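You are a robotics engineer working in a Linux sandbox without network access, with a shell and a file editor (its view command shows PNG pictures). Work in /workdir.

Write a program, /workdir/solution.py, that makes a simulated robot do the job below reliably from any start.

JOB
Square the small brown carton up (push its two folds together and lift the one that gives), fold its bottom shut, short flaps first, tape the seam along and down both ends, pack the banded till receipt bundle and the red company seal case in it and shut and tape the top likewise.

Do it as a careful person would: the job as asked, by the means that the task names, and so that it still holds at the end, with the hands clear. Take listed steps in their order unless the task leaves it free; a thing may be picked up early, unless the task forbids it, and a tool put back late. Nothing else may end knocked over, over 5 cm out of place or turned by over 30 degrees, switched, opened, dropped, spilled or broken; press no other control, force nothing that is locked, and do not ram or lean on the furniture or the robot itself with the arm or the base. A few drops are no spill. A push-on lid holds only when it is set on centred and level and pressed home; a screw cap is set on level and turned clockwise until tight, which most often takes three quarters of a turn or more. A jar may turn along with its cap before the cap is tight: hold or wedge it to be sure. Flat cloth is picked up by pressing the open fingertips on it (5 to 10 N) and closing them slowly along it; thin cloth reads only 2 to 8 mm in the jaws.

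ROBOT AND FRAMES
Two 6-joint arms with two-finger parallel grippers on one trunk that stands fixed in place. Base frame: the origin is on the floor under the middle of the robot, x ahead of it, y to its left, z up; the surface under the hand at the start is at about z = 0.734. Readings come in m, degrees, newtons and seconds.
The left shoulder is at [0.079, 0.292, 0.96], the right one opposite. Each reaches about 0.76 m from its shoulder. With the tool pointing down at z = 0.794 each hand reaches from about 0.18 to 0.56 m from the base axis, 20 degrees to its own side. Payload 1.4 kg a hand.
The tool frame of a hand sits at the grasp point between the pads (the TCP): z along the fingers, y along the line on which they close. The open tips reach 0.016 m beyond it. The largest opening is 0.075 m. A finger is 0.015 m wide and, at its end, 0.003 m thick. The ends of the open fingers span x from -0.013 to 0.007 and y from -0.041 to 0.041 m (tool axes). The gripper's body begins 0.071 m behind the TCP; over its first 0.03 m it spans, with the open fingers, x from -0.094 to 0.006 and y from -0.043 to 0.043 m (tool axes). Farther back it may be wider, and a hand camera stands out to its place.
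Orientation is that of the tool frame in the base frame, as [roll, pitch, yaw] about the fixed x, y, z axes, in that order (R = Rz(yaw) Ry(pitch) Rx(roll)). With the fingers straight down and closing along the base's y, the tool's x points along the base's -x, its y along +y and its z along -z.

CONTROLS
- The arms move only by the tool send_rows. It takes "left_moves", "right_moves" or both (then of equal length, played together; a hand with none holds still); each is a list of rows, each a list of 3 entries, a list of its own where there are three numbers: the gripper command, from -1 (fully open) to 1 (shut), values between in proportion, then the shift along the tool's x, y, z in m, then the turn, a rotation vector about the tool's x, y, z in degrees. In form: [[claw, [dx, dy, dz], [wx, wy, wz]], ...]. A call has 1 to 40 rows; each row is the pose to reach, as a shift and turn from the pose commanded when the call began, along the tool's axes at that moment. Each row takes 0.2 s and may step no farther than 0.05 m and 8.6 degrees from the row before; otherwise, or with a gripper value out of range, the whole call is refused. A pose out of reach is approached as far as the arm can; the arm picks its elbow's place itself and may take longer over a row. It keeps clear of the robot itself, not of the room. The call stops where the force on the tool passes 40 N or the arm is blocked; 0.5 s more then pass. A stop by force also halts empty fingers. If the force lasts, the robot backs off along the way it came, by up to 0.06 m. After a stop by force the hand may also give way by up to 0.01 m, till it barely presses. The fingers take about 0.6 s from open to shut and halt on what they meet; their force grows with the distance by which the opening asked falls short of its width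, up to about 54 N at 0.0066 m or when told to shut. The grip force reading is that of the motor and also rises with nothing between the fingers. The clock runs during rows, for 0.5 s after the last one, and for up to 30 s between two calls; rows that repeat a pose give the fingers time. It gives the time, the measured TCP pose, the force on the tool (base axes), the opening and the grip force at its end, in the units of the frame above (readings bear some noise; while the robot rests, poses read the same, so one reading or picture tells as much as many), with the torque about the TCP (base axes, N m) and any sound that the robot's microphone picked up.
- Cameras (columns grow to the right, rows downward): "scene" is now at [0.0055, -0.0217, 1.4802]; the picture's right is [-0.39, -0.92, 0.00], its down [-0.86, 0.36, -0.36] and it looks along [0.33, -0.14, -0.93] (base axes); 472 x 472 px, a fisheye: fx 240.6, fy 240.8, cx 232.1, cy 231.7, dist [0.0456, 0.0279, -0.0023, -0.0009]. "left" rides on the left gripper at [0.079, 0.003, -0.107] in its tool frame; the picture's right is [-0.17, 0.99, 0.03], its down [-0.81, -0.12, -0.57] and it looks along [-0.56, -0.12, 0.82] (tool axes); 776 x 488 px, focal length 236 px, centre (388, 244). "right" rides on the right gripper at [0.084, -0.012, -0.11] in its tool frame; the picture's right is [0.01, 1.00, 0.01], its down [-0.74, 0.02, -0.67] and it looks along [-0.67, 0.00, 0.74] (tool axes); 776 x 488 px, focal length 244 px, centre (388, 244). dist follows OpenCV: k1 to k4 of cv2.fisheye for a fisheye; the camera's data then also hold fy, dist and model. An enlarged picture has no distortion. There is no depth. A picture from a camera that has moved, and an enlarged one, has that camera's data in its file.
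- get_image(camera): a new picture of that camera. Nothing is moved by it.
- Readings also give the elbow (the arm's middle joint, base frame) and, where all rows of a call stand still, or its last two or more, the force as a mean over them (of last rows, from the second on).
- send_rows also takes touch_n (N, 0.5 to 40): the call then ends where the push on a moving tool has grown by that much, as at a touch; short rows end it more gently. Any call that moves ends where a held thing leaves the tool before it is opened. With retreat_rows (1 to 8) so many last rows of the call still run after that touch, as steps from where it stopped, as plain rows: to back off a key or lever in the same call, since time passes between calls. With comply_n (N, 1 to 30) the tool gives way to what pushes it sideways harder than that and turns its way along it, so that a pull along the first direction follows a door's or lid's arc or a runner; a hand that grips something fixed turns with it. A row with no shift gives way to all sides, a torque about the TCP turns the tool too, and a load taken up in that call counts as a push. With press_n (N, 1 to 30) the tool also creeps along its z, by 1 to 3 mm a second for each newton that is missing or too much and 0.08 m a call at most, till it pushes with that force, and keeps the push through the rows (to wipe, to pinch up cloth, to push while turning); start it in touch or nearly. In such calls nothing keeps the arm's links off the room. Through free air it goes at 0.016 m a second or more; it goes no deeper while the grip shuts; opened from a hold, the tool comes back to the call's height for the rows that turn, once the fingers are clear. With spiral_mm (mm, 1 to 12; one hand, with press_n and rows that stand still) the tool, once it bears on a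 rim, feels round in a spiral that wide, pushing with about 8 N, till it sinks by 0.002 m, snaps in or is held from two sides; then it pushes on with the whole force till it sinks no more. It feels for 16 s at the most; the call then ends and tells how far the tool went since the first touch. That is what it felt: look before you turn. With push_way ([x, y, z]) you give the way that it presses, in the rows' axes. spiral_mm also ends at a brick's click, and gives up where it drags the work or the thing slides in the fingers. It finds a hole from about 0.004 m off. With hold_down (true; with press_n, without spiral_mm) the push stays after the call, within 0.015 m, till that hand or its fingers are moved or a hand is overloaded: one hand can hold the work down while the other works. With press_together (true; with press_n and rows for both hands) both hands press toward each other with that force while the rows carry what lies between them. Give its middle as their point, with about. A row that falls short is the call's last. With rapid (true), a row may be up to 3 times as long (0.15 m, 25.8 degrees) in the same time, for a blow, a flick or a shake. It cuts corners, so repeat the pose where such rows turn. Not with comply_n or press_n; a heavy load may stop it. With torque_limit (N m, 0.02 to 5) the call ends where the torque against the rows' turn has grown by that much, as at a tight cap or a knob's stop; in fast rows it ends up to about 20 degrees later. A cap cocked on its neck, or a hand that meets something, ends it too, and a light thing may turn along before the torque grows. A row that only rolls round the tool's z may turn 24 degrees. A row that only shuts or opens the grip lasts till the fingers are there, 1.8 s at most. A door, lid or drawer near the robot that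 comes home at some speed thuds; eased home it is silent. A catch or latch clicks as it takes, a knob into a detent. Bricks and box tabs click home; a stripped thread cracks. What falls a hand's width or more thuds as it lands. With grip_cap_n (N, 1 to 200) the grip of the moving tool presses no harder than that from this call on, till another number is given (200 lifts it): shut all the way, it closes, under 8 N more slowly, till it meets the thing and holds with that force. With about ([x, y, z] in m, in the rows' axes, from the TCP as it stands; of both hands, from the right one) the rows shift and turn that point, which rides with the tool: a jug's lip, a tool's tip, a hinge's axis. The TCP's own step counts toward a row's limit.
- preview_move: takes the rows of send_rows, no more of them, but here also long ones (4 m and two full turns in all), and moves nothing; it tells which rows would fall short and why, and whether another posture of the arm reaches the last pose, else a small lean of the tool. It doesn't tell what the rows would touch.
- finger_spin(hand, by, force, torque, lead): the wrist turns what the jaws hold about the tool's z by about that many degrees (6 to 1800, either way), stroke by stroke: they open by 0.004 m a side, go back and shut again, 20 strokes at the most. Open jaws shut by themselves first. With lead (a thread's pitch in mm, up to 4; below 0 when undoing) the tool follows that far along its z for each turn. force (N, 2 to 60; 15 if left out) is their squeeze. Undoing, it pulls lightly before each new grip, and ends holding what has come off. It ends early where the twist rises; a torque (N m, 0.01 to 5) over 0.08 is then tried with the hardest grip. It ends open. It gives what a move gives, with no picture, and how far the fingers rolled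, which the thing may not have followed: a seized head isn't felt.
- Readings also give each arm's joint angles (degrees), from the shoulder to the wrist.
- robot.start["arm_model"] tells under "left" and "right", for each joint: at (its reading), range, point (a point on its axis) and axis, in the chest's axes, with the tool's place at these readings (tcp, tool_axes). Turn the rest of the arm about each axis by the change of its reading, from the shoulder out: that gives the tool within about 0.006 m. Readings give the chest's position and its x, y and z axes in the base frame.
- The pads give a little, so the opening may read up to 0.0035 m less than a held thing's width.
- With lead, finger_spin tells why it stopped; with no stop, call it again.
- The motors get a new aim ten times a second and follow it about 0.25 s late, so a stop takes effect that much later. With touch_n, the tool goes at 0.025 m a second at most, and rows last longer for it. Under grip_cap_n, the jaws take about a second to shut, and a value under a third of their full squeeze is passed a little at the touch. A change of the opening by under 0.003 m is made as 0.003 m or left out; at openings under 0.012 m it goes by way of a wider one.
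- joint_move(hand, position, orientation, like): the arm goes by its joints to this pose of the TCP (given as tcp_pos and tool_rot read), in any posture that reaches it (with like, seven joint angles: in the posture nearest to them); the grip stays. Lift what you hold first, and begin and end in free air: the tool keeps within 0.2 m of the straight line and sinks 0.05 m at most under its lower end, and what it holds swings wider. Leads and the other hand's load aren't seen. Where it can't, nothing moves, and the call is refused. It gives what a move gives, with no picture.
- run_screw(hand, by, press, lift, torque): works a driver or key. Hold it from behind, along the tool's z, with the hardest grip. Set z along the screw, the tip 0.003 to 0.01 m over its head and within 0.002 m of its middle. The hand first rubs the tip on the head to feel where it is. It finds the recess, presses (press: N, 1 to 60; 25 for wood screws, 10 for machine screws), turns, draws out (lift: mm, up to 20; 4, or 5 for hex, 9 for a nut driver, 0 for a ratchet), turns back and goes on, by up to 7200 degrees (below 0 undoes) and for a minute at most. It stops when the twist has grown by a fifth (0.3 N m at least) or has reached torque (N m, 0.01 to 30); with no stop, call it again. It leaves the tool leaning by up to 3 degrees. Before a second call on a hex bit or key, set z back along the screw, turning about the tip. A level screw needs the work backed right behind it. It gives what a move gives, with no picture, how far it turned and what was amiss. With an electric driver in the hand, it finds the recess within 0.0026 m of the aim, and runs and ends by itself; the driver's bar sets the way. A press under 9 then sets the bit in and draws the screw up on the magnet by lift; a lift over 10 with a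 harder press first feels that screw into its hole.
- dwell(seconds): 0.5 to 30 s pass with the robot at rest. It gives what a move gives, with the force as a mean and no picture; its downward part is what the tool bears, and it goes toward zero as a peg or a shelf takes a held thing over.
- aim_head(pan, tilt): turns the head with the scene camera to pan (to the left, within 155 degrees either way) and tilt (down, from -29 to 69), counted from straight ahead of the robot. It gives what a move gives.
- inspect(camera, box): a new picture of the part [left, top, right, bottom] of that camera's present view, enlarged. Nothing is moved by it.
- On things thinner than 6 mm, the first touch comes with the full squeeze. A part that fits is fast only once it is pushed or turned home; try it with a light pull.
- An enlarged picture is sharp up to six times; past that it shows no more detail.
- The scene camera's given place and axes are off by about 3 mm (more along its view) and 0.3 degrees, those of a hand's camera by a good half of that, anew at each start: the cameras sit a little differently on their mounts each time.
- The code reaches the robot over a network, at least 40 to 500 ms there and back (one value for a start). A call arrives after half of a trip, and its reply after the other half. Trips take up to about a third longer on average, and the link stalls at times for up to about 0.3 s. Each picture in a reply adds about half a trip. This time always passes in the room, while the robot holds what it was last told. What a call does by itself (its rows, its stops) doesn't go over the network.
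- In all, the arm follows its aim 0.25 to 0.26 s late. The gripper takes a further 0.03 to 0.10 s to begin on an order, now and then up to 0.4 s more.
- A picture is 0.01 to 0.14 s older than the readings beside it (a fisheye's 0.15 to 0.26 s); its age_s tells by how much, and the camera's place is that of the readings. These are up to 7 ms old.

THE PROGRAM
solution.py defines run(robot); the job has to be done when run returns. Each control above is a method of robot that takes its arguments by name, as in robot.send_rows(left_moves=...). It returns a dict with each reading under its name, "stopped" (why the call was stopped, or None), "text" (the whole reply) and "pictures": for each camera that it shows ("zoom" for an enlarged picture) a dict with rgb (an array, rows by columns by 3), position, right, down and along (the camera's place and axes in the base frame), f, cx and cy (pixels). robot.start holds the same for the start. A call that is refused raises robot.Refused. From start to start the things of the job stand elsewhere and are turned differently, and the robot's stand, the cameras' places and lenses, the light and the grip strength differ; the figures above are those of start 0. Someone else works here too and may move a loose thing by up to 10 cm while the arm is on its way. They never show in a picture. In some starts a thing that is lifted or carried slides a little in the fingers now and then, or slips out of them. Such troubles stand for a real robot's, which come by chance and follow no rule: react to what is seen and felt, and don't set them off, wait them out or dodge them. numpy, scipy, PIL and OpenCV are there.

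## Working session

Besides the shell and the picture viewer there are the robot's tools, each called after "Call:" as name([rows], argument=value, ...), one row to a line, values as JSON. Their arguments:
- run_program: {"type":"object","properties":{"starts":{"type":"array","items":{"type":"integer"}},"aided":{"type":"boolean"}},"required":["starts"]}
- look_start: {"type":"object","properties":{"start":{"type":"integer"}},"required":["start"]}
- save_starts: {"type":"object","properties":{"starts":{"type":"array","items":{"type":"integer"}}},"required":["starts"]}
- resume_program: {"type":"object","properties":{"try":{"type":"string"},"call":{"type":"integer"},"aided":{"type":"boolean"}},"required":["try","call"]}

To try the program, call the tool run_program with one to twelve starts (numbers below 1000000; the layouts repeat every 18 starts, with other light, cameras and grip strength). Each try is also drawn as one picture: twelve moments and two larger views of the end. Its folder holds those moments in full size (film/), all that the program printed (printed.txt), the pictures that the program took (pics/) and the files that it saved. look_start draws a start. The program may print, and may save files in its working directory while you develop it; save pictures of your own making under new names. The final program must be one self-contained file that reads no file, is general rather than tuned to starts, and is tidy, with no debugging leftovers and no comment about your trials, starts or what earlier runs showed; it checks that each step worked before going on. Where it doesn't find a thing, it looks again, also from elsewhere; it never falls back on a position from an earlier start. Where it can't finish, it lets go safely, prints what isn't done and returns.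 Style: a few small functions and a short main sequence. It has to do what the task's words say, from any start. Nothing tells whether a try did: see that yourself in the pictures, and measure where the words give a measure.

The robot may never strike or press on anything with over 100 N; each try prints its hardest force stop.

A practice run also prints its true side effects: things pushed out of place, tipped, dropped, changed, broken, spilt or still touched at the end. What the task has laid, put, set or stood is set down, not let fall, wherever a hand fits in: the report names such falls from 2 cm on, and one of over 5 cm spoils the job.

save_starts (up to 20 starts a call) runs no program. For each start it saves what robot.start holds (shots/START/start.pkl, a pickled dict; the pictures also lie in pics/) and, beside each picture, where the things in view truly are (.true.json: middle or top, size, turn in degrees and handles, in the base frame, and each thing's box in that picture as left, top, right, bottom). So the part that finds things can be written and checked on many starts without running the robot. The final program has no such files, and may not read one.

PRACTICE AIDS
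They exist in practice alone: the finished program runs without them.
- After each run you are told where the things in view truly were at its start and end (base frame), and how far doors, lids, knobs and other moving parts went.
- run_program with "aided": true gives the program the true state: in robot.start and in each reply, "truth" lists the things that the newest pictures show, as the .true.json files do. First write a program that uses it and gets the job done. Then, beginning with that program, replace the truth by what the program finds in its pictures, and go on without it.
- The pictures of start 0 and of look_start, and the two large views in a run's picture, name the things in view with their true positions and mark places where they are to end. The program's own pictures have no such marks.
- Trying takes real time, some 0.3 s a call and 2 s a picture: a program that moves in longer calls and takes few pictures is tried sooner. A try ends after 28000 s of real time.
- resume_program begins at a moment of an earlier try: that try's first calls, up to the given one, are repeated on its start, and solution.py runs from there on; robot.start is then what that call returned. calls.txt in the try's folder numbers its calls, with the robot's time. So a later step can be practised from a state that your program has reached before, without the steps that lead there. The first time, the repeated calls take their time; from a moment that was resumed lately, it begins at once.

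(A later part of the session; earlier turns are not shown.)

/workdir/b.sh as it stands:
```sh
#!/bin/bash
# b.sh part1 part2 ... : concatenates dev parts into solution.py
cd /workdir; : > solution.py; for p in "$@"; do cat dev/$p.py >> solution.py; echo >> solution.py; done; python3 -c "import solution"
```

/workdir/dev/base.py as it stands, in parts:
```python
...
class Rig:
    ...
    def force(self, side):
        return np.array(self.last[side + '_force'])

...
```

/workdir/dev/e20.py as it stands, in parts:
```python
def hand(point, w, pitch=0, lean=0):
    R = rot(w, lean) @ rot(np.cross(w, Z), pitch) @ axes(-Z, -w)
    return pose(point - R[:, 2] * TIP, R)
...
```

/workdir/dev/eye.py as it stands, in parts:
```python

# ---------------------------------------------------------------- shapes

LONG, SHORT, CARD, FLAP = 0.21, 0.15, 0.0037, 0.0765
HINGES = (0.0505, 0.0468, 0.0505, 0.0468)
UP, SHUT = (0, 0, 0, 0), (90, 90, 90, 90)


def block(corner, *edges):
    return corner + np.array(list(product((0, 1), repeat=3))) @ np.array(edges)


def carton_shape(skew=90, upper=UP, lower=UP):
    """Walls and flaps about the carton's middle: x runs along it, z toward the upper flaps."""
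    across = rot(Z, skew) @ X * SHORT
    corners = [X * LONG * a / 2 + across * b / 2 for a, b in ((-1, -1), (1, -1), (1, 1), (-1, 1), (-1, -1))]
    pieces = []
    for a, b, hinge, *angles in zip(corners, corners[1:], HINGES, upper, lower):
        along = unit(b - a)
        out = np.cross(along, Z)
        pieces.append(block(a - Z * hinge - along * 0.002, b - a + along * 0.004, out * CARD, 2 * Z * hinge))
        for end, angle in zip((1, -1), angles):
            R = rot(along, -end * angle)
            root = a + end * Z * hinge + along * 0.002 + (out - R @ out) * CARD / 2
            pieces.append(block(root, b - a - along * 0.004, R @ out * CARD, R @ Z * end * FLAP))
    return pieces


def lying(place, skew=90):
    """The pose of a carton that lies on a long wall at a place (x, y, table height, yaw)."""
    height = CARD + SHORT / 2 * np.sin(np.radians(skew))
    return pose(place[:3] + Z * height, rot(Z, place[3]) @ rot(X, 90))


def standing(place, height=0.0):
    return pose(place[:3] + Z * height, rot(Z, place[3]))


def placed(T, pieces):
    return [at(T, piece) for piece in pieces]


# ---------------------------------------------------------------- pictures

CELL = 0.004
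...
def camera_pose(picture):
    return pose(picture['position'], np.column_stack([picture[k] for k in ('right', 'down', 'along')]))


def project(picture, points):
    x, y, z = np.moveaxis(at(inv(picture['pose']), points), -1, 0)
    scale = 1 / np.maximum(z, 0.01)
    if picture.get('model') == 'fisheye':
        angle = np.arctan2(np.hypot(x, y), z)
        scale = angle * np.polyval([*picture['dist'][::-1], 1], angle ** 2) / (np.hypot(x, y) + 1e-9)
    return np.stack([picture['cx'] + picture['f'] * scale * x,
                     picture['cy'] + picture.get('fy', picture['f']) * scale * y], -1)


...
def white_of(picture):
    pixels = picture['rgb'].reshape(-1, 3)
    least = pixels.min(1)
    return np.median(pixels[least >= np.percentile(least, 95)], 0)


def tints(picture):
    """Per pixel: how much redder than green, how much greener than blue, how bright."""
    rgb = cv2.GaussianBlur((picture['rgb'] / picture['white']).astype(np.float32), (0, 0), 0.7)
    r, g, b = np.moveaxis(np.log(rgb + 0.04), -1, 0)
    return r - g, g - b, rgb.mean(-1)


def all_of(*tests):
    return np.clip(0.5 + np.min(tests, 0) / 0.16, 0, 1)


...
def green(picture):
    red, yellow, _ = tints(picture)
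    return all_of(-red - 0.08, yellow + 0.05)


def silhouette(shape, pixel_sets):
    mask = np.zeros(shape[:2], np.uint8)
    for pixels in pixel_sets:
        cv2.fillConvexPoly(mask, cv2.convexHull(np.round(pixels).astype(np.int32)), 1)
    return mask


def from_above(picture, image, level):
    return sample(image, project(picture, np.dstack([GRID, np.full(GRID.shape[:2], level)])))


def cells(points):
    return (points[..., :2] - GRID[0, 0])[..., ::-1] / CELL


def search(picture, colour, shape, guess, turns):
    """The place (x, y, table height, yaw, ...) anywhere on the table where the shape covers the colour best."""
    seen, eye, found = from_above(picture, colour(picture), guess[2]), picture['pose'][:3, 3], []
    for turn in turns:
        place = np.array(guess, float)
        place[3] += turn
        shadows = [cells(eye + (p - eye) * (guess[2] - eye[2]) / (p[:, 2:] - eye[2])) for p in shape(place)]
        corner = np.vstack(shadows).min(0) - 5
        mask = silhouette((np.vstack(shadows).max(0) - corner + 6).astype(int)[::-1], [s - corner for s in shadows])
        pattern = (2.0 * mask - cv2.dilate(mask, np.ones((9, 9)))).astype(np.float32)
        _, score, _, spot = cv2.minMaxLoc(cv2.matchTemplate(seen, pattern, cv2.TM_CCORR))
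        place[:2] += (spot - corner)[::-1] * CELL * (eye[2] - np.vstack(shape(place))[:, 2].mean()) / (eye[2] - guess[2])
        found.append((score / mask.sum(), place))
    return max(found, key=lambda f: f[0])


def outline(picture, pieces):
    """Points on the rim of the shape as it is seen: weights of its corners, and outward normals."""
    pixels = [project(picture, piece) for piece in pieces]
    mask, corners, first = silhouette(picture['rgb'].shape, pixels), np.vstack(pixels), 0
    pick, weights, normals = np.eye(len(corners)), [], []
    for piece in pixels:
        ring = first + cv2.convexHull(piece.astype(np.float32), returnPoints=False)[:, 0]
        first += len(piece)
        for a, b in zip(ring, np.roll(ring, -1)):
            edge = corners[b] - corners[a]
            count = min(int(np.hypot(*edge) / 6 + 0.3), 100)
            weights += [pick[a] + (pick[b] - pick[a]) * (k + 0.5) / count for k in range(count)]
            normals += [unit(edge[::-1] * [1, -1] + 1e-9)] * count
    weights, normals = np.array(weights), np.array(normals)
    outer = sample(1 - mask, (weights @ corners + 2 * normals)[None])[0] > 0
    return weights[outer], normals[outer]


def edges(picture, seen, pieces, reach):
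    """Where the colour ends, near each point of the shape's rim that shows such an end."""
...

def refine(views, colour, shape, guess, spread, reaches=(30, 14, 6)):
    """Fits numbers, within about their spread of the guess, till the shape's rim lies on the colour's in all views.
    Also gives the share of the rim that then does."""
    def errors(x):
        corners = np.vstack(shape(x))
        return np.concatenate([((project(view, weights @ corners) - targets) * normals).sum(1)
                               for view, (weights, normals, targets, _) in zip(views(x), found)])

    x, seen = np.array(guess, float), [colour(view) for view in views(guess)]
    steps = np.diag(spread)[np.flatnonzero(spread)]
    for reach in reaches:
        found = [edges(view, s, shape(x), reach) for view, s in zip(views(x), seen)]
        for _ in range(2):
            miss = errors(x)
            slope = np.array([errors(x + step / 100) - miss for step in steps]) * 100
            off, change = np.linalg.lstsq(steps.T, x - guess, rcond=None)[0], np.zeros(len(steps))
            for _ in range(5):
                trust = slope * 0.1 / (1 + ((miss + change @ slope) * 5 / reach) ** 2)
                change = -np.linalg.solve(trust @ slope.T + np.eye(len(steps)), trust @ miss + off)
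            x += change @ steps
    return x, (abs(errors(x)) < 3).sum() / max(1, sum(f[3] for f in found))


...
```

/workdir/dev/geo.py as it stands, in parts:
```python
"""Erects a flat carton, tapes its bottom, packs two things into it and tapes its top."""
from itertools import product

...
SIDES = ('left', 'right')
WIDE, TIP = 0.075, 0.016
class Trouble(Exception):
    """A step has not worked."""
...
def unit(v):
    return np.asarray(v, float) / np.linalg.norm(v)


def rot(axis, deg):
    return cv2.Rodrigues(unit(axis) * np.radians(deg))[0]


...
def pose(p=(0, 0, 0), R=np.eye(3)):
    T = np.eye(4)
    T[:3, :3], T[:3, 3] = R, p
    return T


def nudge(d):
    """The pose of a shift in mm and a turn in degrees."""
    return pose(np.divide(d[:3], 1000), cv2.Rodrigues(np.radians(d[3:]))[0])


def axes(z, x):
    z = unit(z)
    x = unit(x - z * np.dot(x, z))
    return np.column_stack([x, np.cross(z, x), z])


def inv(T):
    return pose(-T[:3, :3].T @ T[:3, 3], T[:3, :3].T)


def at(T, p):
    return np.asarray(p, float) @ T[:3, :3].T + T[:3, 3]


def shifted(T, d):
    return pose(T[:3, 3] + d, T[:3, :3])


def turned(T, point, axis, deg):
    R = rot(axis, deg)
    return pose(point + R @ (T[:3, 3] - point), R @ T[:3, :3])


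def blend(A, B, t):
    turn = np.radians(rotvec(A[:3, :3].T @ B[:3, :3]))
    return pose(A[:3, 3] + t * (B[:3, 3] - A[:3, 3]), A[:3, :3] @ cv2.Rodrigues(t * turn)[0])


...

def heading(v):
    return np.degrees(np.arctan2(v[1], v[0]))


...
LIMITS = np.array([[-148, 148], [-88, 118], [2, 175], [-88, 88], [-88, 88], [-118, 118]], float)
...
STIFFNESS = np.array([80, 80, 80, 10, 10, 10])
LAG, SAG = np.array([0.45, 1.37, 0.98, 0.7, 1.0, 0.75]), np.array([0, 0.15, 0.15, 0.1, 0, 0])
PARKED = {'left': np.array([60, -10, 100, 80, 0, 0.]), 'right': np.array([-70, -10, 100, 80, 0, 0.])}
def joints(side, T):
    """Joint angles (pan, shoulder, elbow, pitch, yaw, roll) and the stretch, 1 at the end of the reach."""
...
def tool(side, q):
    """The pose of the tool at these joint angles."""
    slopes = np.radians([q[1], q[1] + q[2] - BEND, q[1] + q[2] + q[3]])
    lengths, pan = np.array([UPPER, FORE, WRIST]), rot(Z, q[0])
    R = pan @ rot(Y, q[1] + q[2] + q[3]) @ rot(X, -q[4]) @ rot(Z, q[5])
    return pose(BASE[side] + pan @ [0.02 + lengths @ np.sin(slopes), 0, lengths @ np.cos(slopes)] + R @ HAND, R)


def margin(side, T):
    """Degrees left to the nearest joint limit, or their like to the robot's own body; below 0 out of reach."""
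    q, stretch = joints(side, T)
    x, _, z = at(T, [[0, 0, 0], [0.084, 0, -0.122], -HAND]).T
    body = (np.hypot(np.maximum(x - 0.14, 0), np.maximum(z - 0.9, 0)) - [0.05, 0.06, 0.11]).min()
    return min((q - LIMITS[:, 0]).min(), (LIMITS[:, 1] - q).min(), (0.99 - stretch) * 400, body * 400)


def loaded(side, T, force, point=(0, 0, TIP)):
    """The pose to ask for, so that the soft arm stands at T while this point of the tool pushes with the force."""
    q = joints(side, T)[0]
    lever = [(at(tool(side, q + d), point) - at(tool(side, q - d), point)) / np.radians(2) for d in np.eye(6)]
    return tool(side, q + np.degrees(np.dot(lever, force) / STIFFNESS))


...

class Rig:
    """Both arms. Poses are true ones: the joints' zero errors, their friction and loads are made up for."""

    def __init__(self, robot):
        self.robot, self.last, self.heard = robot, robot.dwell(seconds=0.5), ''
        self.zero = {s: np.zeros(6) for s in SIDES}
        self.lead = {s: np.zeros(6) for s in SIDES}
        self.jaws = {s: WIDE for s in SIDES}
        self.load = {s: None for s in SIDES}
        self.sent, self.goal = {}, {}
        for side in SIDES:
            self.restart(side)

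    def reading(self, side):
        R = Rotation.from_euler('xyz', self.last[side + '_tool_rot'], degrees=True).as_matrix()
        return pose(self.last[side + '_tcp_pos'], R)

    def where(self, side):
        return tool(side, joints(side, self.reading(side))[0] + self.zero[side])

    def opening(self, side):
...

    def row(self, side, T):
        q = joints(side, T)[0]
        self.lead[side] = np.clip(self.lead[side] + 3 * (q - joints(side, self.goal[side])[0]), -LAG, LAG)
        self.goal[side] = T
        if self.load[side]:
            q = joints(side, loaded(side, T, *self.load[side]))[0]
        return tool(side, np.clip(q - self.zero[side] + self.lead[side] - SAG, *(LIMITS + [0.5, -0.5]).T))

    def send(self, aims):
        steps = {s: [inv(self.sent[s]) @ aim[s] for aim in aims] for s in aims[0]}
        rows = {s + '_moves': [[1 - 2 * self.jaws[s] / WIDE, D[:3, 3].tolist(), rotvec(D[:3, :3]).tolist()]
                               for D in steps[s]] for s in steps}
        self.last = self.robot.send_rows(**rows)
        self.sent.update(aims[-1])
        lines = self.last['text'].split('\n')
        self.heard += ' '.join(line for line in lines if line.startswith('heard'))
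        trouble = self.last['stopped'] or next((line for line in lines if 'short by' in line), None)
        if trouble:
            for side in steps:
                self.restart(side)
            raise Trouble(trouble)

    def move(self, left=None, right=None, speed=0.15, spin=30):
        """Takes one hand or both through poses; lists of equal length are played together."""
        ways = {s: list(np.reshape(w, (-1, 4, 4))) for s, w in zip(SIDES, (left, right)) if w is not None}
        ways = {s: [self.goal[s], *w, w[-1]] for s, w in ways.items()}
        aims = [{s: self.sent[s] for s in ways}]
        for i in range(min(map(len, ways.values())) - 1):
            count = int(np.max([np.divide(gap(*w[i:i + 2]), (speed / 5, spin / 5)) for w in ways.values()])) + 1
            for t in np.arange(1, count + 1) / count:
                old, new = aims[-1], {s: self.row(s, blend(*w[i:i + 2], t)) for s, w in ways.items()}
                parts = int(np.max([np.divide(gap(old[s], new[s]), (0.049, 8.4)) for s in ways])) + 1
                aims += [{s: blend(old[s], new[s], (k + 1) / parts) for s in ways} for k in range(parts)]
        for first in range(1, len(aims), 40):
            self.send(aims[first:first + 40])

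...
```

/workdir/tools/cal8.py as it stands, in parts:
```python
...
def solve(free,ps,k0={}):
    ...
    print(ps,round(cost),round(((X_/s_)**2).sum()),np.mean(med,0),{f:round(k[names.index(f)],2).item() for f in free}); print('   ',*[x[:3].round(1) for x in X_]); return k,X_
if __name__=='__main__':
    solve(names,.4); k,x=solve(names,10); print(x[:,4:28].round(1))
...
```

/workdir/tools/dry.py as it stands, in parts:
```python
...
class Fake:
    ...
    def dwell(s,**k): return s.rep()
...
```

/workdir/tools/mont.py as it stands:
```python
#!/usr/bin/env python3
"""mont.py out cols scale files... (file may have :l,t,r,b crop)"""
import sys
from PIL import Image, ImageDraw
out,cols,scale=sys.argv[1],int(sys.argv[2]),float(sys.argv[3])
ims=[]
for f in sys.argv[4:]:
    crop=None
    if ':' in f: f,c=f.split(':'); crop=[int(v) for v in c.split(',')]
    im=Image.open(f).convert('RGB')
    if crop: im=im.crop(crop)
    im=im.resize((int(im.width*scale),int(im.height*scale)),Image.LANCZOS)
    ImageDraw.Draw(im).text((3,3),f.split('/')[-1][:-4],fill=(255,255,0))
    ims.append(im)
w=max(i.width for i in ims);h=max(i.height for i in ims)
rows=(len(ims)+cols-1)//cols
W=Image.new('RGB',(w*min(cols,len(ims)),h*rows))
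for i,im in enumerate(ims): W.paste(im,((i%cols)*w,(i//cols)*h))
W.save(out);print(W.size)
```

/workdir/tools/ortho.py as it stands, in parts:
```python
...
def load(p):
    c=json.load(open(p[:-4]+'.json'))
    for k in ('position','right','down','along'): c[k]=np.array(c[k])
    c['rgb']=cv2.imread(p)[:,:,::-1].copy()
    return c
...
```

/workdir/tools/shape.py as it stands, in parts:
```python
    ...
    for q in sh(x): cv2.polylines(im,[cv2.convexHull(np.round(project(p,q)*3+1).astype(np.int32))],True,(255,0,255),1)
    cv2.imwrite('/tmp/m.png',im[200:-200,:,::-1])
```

```bash
cd /workdir && cp dev/geo.py dev/geo_old.py && cp dev/eye.py dev/eye_old.py && python3 - <<'E'
s=open('dev/geo.py').read()
s=s.replace("from itertools import product","from collections import namedtuple\nfrom itertools import combinations, product")
s=s.replace("LAG, SAG = np.array([0.45, 1.37, 0.98, 0.7, 1.0, 0.75]), np.array([0, 0.15, 0.15, 0.1, 0, 0])",
"LAG, SAG, PLAY = np.array([0.62, 1.37, 0.98, 0.7, 1.0, 0.75]), np.array([0, 0.15, 0.15, 0.25, 0, 0]), 0.19")
a=s.index("def turned("); b=s.index("def blend(")
s=s[:a]+s[b:]
s=s.replace('''def heading(v):
    return np.degrees(np.arctan2(v[1], v[0]))
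''','''def hand(point, away, pitch=0, lean=0):
    """The fingertips on a point, the camera opposite to `away`: pitched toward that way, then leaned about it."""
    R = rot(away, lean) @ rot(np.cross(away, Z), pitch) @ axes(-Z, -away)
    return pose(point - R[:, 2] * TIP, R)
''')
a=s.index("def loaded("); b=s.index("class Rig")
s=s[:a]+'''def levers(side, q, point):
    """How a point of the tool moves with each joint, in metres a radian."""
    return (np.array([at(tool(side, q + d), point) for d in np.eye(6)]) - at(tool(side, q), point)) / np.radians(1)


def loaded(side, T, force, point=(0, 0, TIP)):
    """The pose to ask for, so that the soft arm stands at T while this point of the tool pushes with the force."""
    q, stretch = joints(side, T)
    return tool(side, q + np.degrees(levers(side, q, point) @ force / STIFFNESS)) if stretch < 1 else T


def ease(side, way):
    return min(margin(side, T) for T in way)


def easiest(side, ways):
    """The first of the ways that lies well within reach, else the best."""
    tried = []
    for way in ways:
        tried.append((ease(side, way), way))
        if tried[-1][0] > 10:
            break
    return max(tried, key=lambda t: t[0])[1]


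'''+s[b:]
s=s.replace("the joints' zero errors, their friction and loads are made up for","the joints' errors and their friction are made up for")
s=s.replace("self.zero = {s: np.zeros(6) for s in SIDES}","self.error = {s: np.zeros(9) for s in SIDES}")
s=s.replace("        self.load = {s: None for s in SIDES}\n","")
s=s.replace('''    def where(self, side):
        return tool(side, joints(side, self.reading(side))[0] + self.zero[side])
''','''    def angles(self, side):
        """The joint angles with the gears' play, which the hand's weight or the last move has taken up."""
        q = joints(side, self.reading(side))[0]
        wrist = np.tanh(levers(side, q, [-0.035, 0, -0.105])[3:, 2] / 0.012)
        return q - PLAY * np.r_[self.lead[side][0] / LAG[0], 0, 0, wrist]

    def where(self, side, angles=None):
        angles = self.angles(side) if angles is None else angles
        return shifted(tool(side, angles + self.error[side][:6]), self.error[side][6:])
''')
a=s.index("    def row("); b=s.index("    def send(")
s=s[:a]+'''    def row(self, side, T):
        old, new = (joints(side, shifted(U, -self.error[side][6:]))[0] for U in (self.goal[side], T))
        self.goal[side], self.lead[side] = T, np.clip(self.lead[side] + 3 * (new - old), -LAG, LAG)
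        return tool(side, np.clip(new - self.error[side][:6] + self.lead[side] - SAG, *(LIMITS + [0.5, -0.5]).T))

'''+s[b:]
s=s.replace("        ways = {s: [self.goal[s], *w, w[-1]] for s, w in ways.items()}\n","""        if min(ease(s, w) for s, w in ways.items()) < -6:
            raise Trouble('a place is out of reach')
        ways = {s: [self.goal[s], *w, w[-1]] for s, w in ways.items()}
""")
open('dev/geo.py','w').write(s)

s=open('dev/eye.py').read()
a=s.index("# ---------------------------------------------------------------- pictures")
s='''
# ---------------------------------------------------------------- shapes

LONG, SHORT, CARD, FLAP, TOP = 0.21, 0.15, 0.0037, 0.0765, 0.053
FRONT, RIGHT, BACK, LEFT = range(4)
HINGES, INWARD = (0.0505, 0.0468, 0.0505, 0.0468), (-1, -1, 1, 1)
ROLLER = np.array([0.1415, -0.051, 0.029])

# The middle of a thing, the height that it rests on and its turn. A carton stands at tip 0 and lies at tip 90;
# skew is the angle between its walls; the rest are the angles of its upper (or near) flaps and of the others.
Carton = namedtuple('Carton', 'x y z yaw tip skew front right back left under', defaults=(90, 2, 0, 0, 0, 0, 0))
Item = namedtuple('Item', 'x y z yaw length width height')
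Gun = namedtuple('Gun', 'x y z yaw')


def ground(thing):
    return pose(thing[:3], rot(Z, thing.yaw))


def between(a, b, t):
    return type(a)(*np.add(a, t * np.subtract(b, a)))


def block(corner, *edges):
    return corner + np.array(list(product((0, 1), repeat=3))) @ np.array(edges)


def middle(carton):
    """The pose of the carton's middle: x runs along its seams, z toward its upper flaps."""
    tip, skew, under = np.radians([carton.tip, carton.skew, carton.under])
    height = (CARD + SHORT / 2 * np.sin(skew)) * abs(np.sin(tip)) + (TOP + 0.074 * np.cos(under)) * np.cos(tip)
    return ground(carton) @ pose(Z * height, rot(X, carton.tip))


def hinge(carton, flap):
    """The pose of the middle of a flap's crease, with x along it."""
    R, sign = rot(Z, carton.skew), INWARD[flap]
    wall = pose(-X * sign * LONG / 2, R) if flap % 2 else pose(R[:, 0] * sign * SHORT / 2)
    return middle(carton) @ wall @ pose([0, sign * CARD / 2, HINGES[flap]])


def carton_shape(carton):
    pieces = []
    for flap, (width, half, angle) in enumerate(zip((LONG, SHORT) * 2, HINGES, carton[6:10])):
        T, panel = hinge(carton, flap), block([-0.5, -CARD / 2, 0], X, Y * CARD, Z)
        pieces.append(at(T, panel * [width + 0.003, 1, -2 * half]))
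        for drop, turn in ((0, angle), (2 * half, 180 - carton.under)):
            pieces.append(at(T @ pose(-Z * drop, rot(X, INWARD[flap] * turn)), panel * [width - 0.004, 1, FLAP]))
    return pieces


def shape(thing):
    """The corners of the convex pieces that make up a thing."""
    if isinstance(thing, Carton):
        return carton_shape(thing)
    if isinstance(thing, Item):
        return [at(ground(thing), block([-0.5, -0.5, 0], X, Y, Z) * thing[4:])]
    roll = [[0.036 + 0.054 * np.cos(a), 0.008 + 0.054 * np.sin(a), z]
            for a in np.radians(range(0, 360, 15)) for z in (0.005, 0.053)]
    handle = block([-0.1535, -0.029, 0.016], X * 0.12, Y * 0.022, Z * 0.026)
    return [at(ground(thing), roll), at(ground(thing), handle)]


'''+s[a:]
s=s.replace("picture['cx'] + picture['f'] * scale * x,","picture['cx'] - 0.5 + picture['f'] * scale * x,").replace("picture['cy'] + picture.get","picture['cy'] - 0.5 + picture.get")
s=s.replace('''def silhouette(shape, pixel_sets):
    mask = np.zeros(shape[:2], np.uint8)''','''def fiery(picture):
    return all_of(tints(picture)[0] - 0.27)


def pale(picture):
    red, yellow, light = tints(picture)
    return all_of(0.22 - red, 0.3 - yellow, light - 0.4, np.maximum(red + 0.1, light - 0.7))


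def deep_red(picture):
    red = tints(picture)[0]
    return all_of((red - np.median(np.append(red[red > 0.5], 0.5)) - 0.3) / 2)


def silhouette(size, pixel_sets):
    mask = np.zeros(size[:2], np.uint8)''')
a=s.index("def search("); b=s.index("def outline(")
s=s[:a]+'''def shadows(picture, thing):
    """The cells of the table that the corners of a thing hide from the camera."""
    eye = picture['pose'][:3, 3]
    return [cells(eye + (p - eye) * (thing.z - eye[2]) / (p[:, 2:] - eye[2])) for p in shape(thing)]


def search(picture, colour, guess, turns):
    """The thing, moved and turned to where on the table it covers its colour best."""
    seen, height, found = from_above(picture, colour(picture), guess.z), picture['pose'][2, 3], []
    seen *= cv2.dilate(table_top(picture, guess.z)[0], np.ones((41, 41)))
    for turn in turns:
        thing = guess._replace(yaw=guess.yaw + turn)
        pieces = shadows(picture, thing)
        corner = np.vstack(pieces).min(0) - 5
        mask = silhouette((np.vstack(pieces).max(0) - corner + 6).astype(int)[::-1], [p - corner for p in pieces])
        pattern = (2.0 * mask - cv2.dilate(mask, np.ones((9, 9)))).astype(np.float32)
        _, score, _, spot = cv2.minMaxLoc(cv2.matchTemplate(seen, pattern, cv2.TM_CCORR))
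        dy, dx = (spot - corner) * CELL * (height - np.vstack(shape(thing))[:, 2].mean()) / (height - thing.z)
        found.append((score / mask.sum(), thing._replace(x=thing.x + dx, y=thing.y + dy)))
    return max(found)[1]


def table_top(picture, level):
    """The cells of the whole table top, and those where it is bare."""
    bare = cv2.morphologyEx(np.uint8(from_above(picture, green(picture), level) > 0.5), cv2.MORPH_OPEN, np.ones((3, 3)))
    parts = cv2.connectedComponents(bare)[1]
    sizes = np.bincount(parts[parts > 0], minlength=1)
    large = np.argwhere(sizes[parts] > sizes.max() / 5)
    if not len(large):
        raise Trouble('the table is not in view')
    return silhouette(bare.shape, [large[:, ::-1]]), bare


'''+s[b:]
a=s.index("def refine(")
s=s[:a]+'''def refine(scene, colour, guess, spread, reaches, more=lambda views: []):
    """Fits numbers, within about their spread of the guess, till the rim of the pieces lies on that of the colour
    in all views; scene(numbers) gives the views and the pieces. Also gives the share of the rim that then does."""
    def errors(x):
        views, pieces = scene(x)
        return np.concatenate([*(((project(view, weights @ np.vstack(pieces)) - targets) * normals).sum(1)
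                                 for view, (weights, normals, targets, _) in zip(views, found)), more(views)])

    x, seen = np.array(guess, float), [colour(view) for view in scene(guess)[0]]
    free = np.flatnonzero(spread)
    steps = np.diag(spread)[free]
    for reach in reaches:
        views, pieces = scene(x)
        found = [edges(view, s, pieces, reach) for view, s in zip(views, seen)]
        miss, change = errors(x), np.zeros(len(free))
        slope = np.array([errors(x + step / 100) - miss for step in steps]) * 100
        for _ in range(10):
            trust = slope * 0.1 / (1 + ((miss + change @ slope) * 5 / reach) ** 2)
            change = -np.linalg.solve(trust @ slope.T + np.eye(len(free)), trust @ miss + (x - guess)[free] / steps.sum(1))
        x += change @ steps
    return x, (abs(errors(x)[:sum(len(f[0]) for f in found)]) < 3).sum() / max(1, sum(f[3] for f in found))


def like_spots(pictures):
    """Spots that two pictures show alike: the numbers of the two pictures, and the ray to the spot in each."""
    marks = [cv2.SIFT_create(1500).detectAndCompute(p['rgb'], None) for p in pictures]
    rays = [[unit([k.pt[0] + 0.25 - p['cx'], k.pt[1] + 0.25 - p['cy'], p['f']]) for k in keys]
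            for p, (keys, _) in zip(pictures, marks)]
    spots = [((i, j), (rays[i][best.queryIdx], rays[j][best.trainIdx]))
             for i, j in combinations(range(len(pictures)), 2)
             for best, second in cv2.BFMatcher().knnMatch(marks[i][1], marks[j][1], k=2)
             if best.distance < 0.7 * second.distance]
    pairs, rays = map(np.array, zip(*spots))
    off_the_hand = np.linalg.norm(rays[:, 0] - rays[:, 1], axis=1) > 0.02
    return pairs[off_the_hand], rays[off_the_hand]


def ray_misses(views, pairs, rays):
    """By how much the two rays to each spot miss each other, in thirds of a pixel."""
    poses = np.array([view['pose'] for view in views])[pairs]
    rays = np.einsum('nkij,nkj->nki', poses[..., :3, :3], rays)
    normals = np.cross(poses[:, :1, :3, 3] - poses[:, 1:, :3, 3], rays)
    return 720 * (normals[:, 0] * rays[:, 1]).sum(1) / np.linalg.norm(normals, axis=(1, 2))


class Eye:
    """The three cameras, with their poses corrected."""

    def __init__(self, rig):
        self.rig, self.robot = rig, rig.robot
        self.robot.aim_head(pan=-15, tilt=60)
        rig.last = self.robot.dwell(seconds=1)
        self.wide = {name: self.robot.get_image(camera=name)['pictures'][name] for name in ('scene', *SIDES)}
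        self.mount = {s: inv(rig.reading(s)) @ camera_pose(self.wide[s]) for s in SIDES}
        self.white = {name: white_of(picture) for name, picture in self.wide.items()}
        self.error = {name: np.zeros(6) for name in self.wide}

    def corrected(self, picture):
        name = picture['name']
        T = self.rig.where(name, picture['angles']) @ self.mount[name] if name in SIDES else camera_pose(picture)
        error = nudge(self.error[name])
        T = T @ error if name in SIDES else pose(T[:3, 3]) @ error @ pose(R=T[:3, :3])
        return dict(picture, pose=T, white=self.white[name])

    def picture(self, name='scene'):
        self.rig.last = self.robot.dwell(seconds=0.5)
        picture = self.robot.get_image(camera=name)['pictures'][name]
        return self.corrected(dict(picture, name=name, angles=name in SIDES and self.rig.angles(name)))

    def zoom(self, thing):
        wide = self.wide['scene']
        pixels = project(dict(wide, pose=camera_pose(wide)), np.vstack(shape(thing)))
        half = max(np.ptp(pixels, axis=0).max() * 0.56 + 8, 45)
        centre = np.clip((pixels.min(0) + pixels.max(0)) / 2, half, len(wide['rgb']) - 1 - half)
        reply = self.robot.inspect(camera='scene', box=[int(v) for v in (*(centre - half), *(centre + half))])
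        return self.corrected(dict(reply['pictures']['zoom'], name='scene'))

    def balance(self, pictures, carton):
        """Sets each camera's white by the colour of the card."""
        for name in self.white:
            card = [p['rgb'][silhouette(p['rgb'].shape, [project(p, q) for q in shape(carton)]) > 0]
                    for p in pictures if p['name'] == name]
            self.white[name] = np.median(np.vstack(card), 0) / [0.88, 0.76, 0.53]

    def outlooks(self, side, carton, count=8):
        """Postures, as unlike as may be, from which a hand's camera sees the flat carton."""
        choices, corners = [], np.vstack(shape(carton))
        for ahead, aside, roll, distance in product((-0.2, 0.15, 0.5, 1), (-1.5, -1, -0.5, 0, 0.5, 1),
                                                    range(60, 301, 30), (0.26, 0.31, 0.38)):
            R = axes([ahead, aside, -1], rot(Z, roll) @ X)
            view = R @ unit([-0.45, 0, 1])
            T = pose(carton[:3] - view * distance - R @ self.mount[side][:3, 3], R)
            pixels = project(dict(self.wide[side], pose=T @ self.mount[side]), corners)
            if view[2] < -0.5 and (pixels > 0).all(1).mean() > 0.85 and margin(side, T) > 10 and T[2, 3] > carton.z + 0.12:
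                choices.append(joints(side, T)[0])
        chosen = [PARKED[side]]
        while len(chosen) <= min(count, len(choices)):
            chosen.append(max(choices, key=lambda q: np.linalg.norm(q - np.array(chosen), axis=1).min()))
        return [tool(side, q) for q in sorted(chosen[1:], key=lambda q: q[5])]

    def calibrate(self, pictures, carton):
        """Finds the errors of the arms and cameras, and the table's height, from pictures of the flat carton."""
        def scene(x):
            self.rig.error.update(left=x[4:13], right=x[13:22])
            self.error.update(left=x[22:28], right=x[28:34], scene=x[34:40])
            return [self.corrected(p) for p in pictures], shape(Carton(*x[:4]))

        self.balance(pictures, carton)
        spots, arm = like_spots(pictures), [3] * 6 + [0.008, 0.005, 0.004]
        spread = np.r_[0.02, 0.02, 0.012, 5, arm, arm, np.repeat([1.2, 0.12, 1.2, 0.12, 2.5, 0.25], 3)]
        x, share = refine(scene, brown, np.r_[carton[:4], np.zeros(36)], spread, (70, 50, 30, 14, 8, 5),
                          lambda views: ray_misses(views, *spots))
        scene(x)
        return Carton(*x[:4]), share
'''
open('dev/eye.py','w').write(s)
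E
cat > tools/cal.py <<'E'
import sys,pickle,glob,time; sys.path+=['.']
from solution import *
def loadD(f):
    D=pickle.load(open(f,'rb')); e=Eye.__new__(Eye); e.rig=g=Rig.__new__(Rig); g.error={s:np.zeros(9) for s in SIDES}; g.lead={}
    e.wide,e.mount=D['wide'],D['mount']; e.white={n:white_of(p) for n,p in e.wide.items()}; e.error={n:np.zeros(6) for n in e.wide}; prev=dict(PARKED)
    if len(D['pics'])>25: D['pics']=D['pics'][::2]
    for p in D['pics']:
        s=p['name']
        if s in SIDES and 'angles' not in p:
            T=camera_pose(p)@inv(e.mount[s]); q=joints(s,T)[0]; g.lead[s]=p.get('dir',np.sign(q-prev[s]))*LAG; prev[s]=q; g.reading=lambda s:T; p['angles']=g.angles(s)
    return D,e
def draw(p,pieces,colour=None,reach=6):
    im=p['rgb'].copy()
    if colour is not None:
        s=colour(p); im=(im*(.55+.45*s[...,None])).astype(np.uint8)
        for t in edges(p,s,pieces,reach)[2]: cv2.circle(im,tuple(np.round(t).astype(int)),1,(0,255,255),-1)
    w,n=outline(p,pieces)
    for t in project(p,w@np.vstack(pieces)): cv2.circle(im,tuple(np.round(t).astype(int)),1,(255,0,255),-1)
    return im
def mont(ims,cols,h=320,out='/tmp/m.png'):
    ims=[cv2.resize(i,(h,h),interpolation=cv2.INTER_AREA) for i in ims]; ims+=[ims[0]*0]*(-len(ims)%cols)
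    cv2.imwrite(out,np.vstack([np.hstack(ims[i:i+cols]) for i in range(0,len(ims),cols)])[:,:,::-1])
if __name__=='__main__':
  np.set_printoptions(precision=1)
  for f in sys.argv[1:]:
    D,e=loadD(f); t=time.time(); c,sh=e.calibrate([e.corrected(p) for p in D['pics']],Carton(*D['place0'][:4])); T=D['truth']['c']; true=np.r_[np.array(T['centre'])+rot(Z,T['yaw'])@X*.075-Z*.002,T['yaw']]
    print(f[5:16],(c[:4]-true)*[1000,1000,1000,1],*[e.rig.error[s]*([1]*6+[1000]*3) for s in SIDES],'%.2f %.0fs'%(sh,time.time()-t))
E
./b.sh geo eye dbg2; python3 tools/cal.py runs/047_start*/D.pkl runs/048_start*/D.pkl
```

```text
047_start0/ [-2.5  1.7  1.2 -0.5] [ 1.   0.2  0.6 -0.8 -2.1  2.1 -2.9  1.3 -0.7] [ 0.1  0.4  0.2  1.3  0.5 -0.9  6.6  1.1  0.3] 0.85 7s
047_start12 [-4.6 -0.2 -0.2 -0.2] [-0.1  0.5  0.   2.4  0.4  3.2 10.2 -1.8 -1.2] [-1.2  1.   0.   1.8  2.7 -2.9  4.4 -0.3  3.3] 0.91 6s/workdir/solution.py:482: RuntimeWarning: invalid value encountered in divide
  return 720 * (normals[:, 0] * rays[:, 1]).sum(1) / np.linalg.norm(normals, axis=(1, 2))
/workdir/solution.py:365: RuntimeWarning: invalid value encountered in cast
  cv2.fillConvexPoly(mask, cv2.convexHull(np.round(pixels).astype(np.int32)), 1)
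Traceback (most recent call last):
  File "/workdir/tools/cal.py", line 26, in <module>
    D,e=loadD(f); t=time.time(); c,sh=e.calibrate([e.corrected(p) for p in D['pics']],Carton(*D['place0'][:4])); T=D['truth']['c']; true=np.r_[np.array(T['centre'])+rot(Z,T['yaw'])@X*.075-Z*.002,T['yaw']]
                                      ~~~~~~~~~~~^^^^^^^^^^^^^^^^^^^^^^^^^^^^^^^^^^^^^^^^^^^^^^^^^^^^^^^^^^^^^^
  File "/workdir/solution.py", line 550, in calibrate
    x, share = refine(scene, brown, np.r_[carton[:4], np.zeros(36)], spread, (70, 50, 30, 14, 8, 5),
               ~~~~~~^^^^^^^^^^^^^^^^^^^^^^^^^^^^^^^^^^^^^^^^^^^^^^^^^^^^^^^^^^^^^^^^^^^^^^^^^^^^^^^
  File "/workdir/solution.py", line 453, in refine
    found = [edges(view, s, pieces, reach) for view, s in zip(views, seen)]
             ~~~~~^^^^^^^^^^^^^^^^^^^^^^^^
  File "/workdir/solution.py", line 430, in edges
    weights, normals = outline(picture, pieces)
                       ~~~~~~~^^^^^^^^^^^^^^^^^
  File "/workdir/solution.py", line 420, in outline
    count = min(int(np.hypot(*edge) / 6 + 0.3), 100)
                ~~~^^^^^^^^^^^^^^^^^^^^^^^^^^^
ValueError: cannot convert float NaN to integer
```

```bash
cd /workdir && ls && ls dev tools && cat b.sh z.sh
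```

```text
b.sh
dev
pics
runs
shots
solution.py
start0
tools
z.sh
dev:
base.py
c1.py
c2.py
dbg.py
dbg2.py
e1.py
e10.py
e11.py
e12.py
e13.py
e14.py
e15.py
e16.py
e17.py
e18.py
e19.py
e2.py
e20.py
e3.py
e4.py
e5.py
e6.py
e7.py
e8.py
e9.py
eye.py
eye_old.py
geo.py
geo_old.py
gunlib.py

tools:
cal.py
cal2.py
cal3.py
cal4.py
cal5.py
cal6.py
cal7.py
cal8.py
cal9.py
cols.py
dry.py
flexfit.py
gunsearch.py
kfit.py
layouts.py
mont.py
ortho.py
pnp_flat.py
shape.py
t1.py
t2.py
turnsearch.py
#!/bin/bash
# b.sh part1 part2 ... : concatenates dev parts into solution.py
cd /workdir; : > solution.py; for p in "$@"; do cat dev/$p.py >> solution.py; echo >> solution.py; done; python3 -c "import solution"
#!/bin/bash
# z.sh cols scale lastN [run-dir] : montage of the last N zoom pictures of the latest run
cd /workdir; d=${4:-$(ls -dt runs/*/ | head -1)}; tools/mont.py /tmp/m.png $1 $2 $(ls -v $d/pics/*zoom.png | tail -n $3)
```

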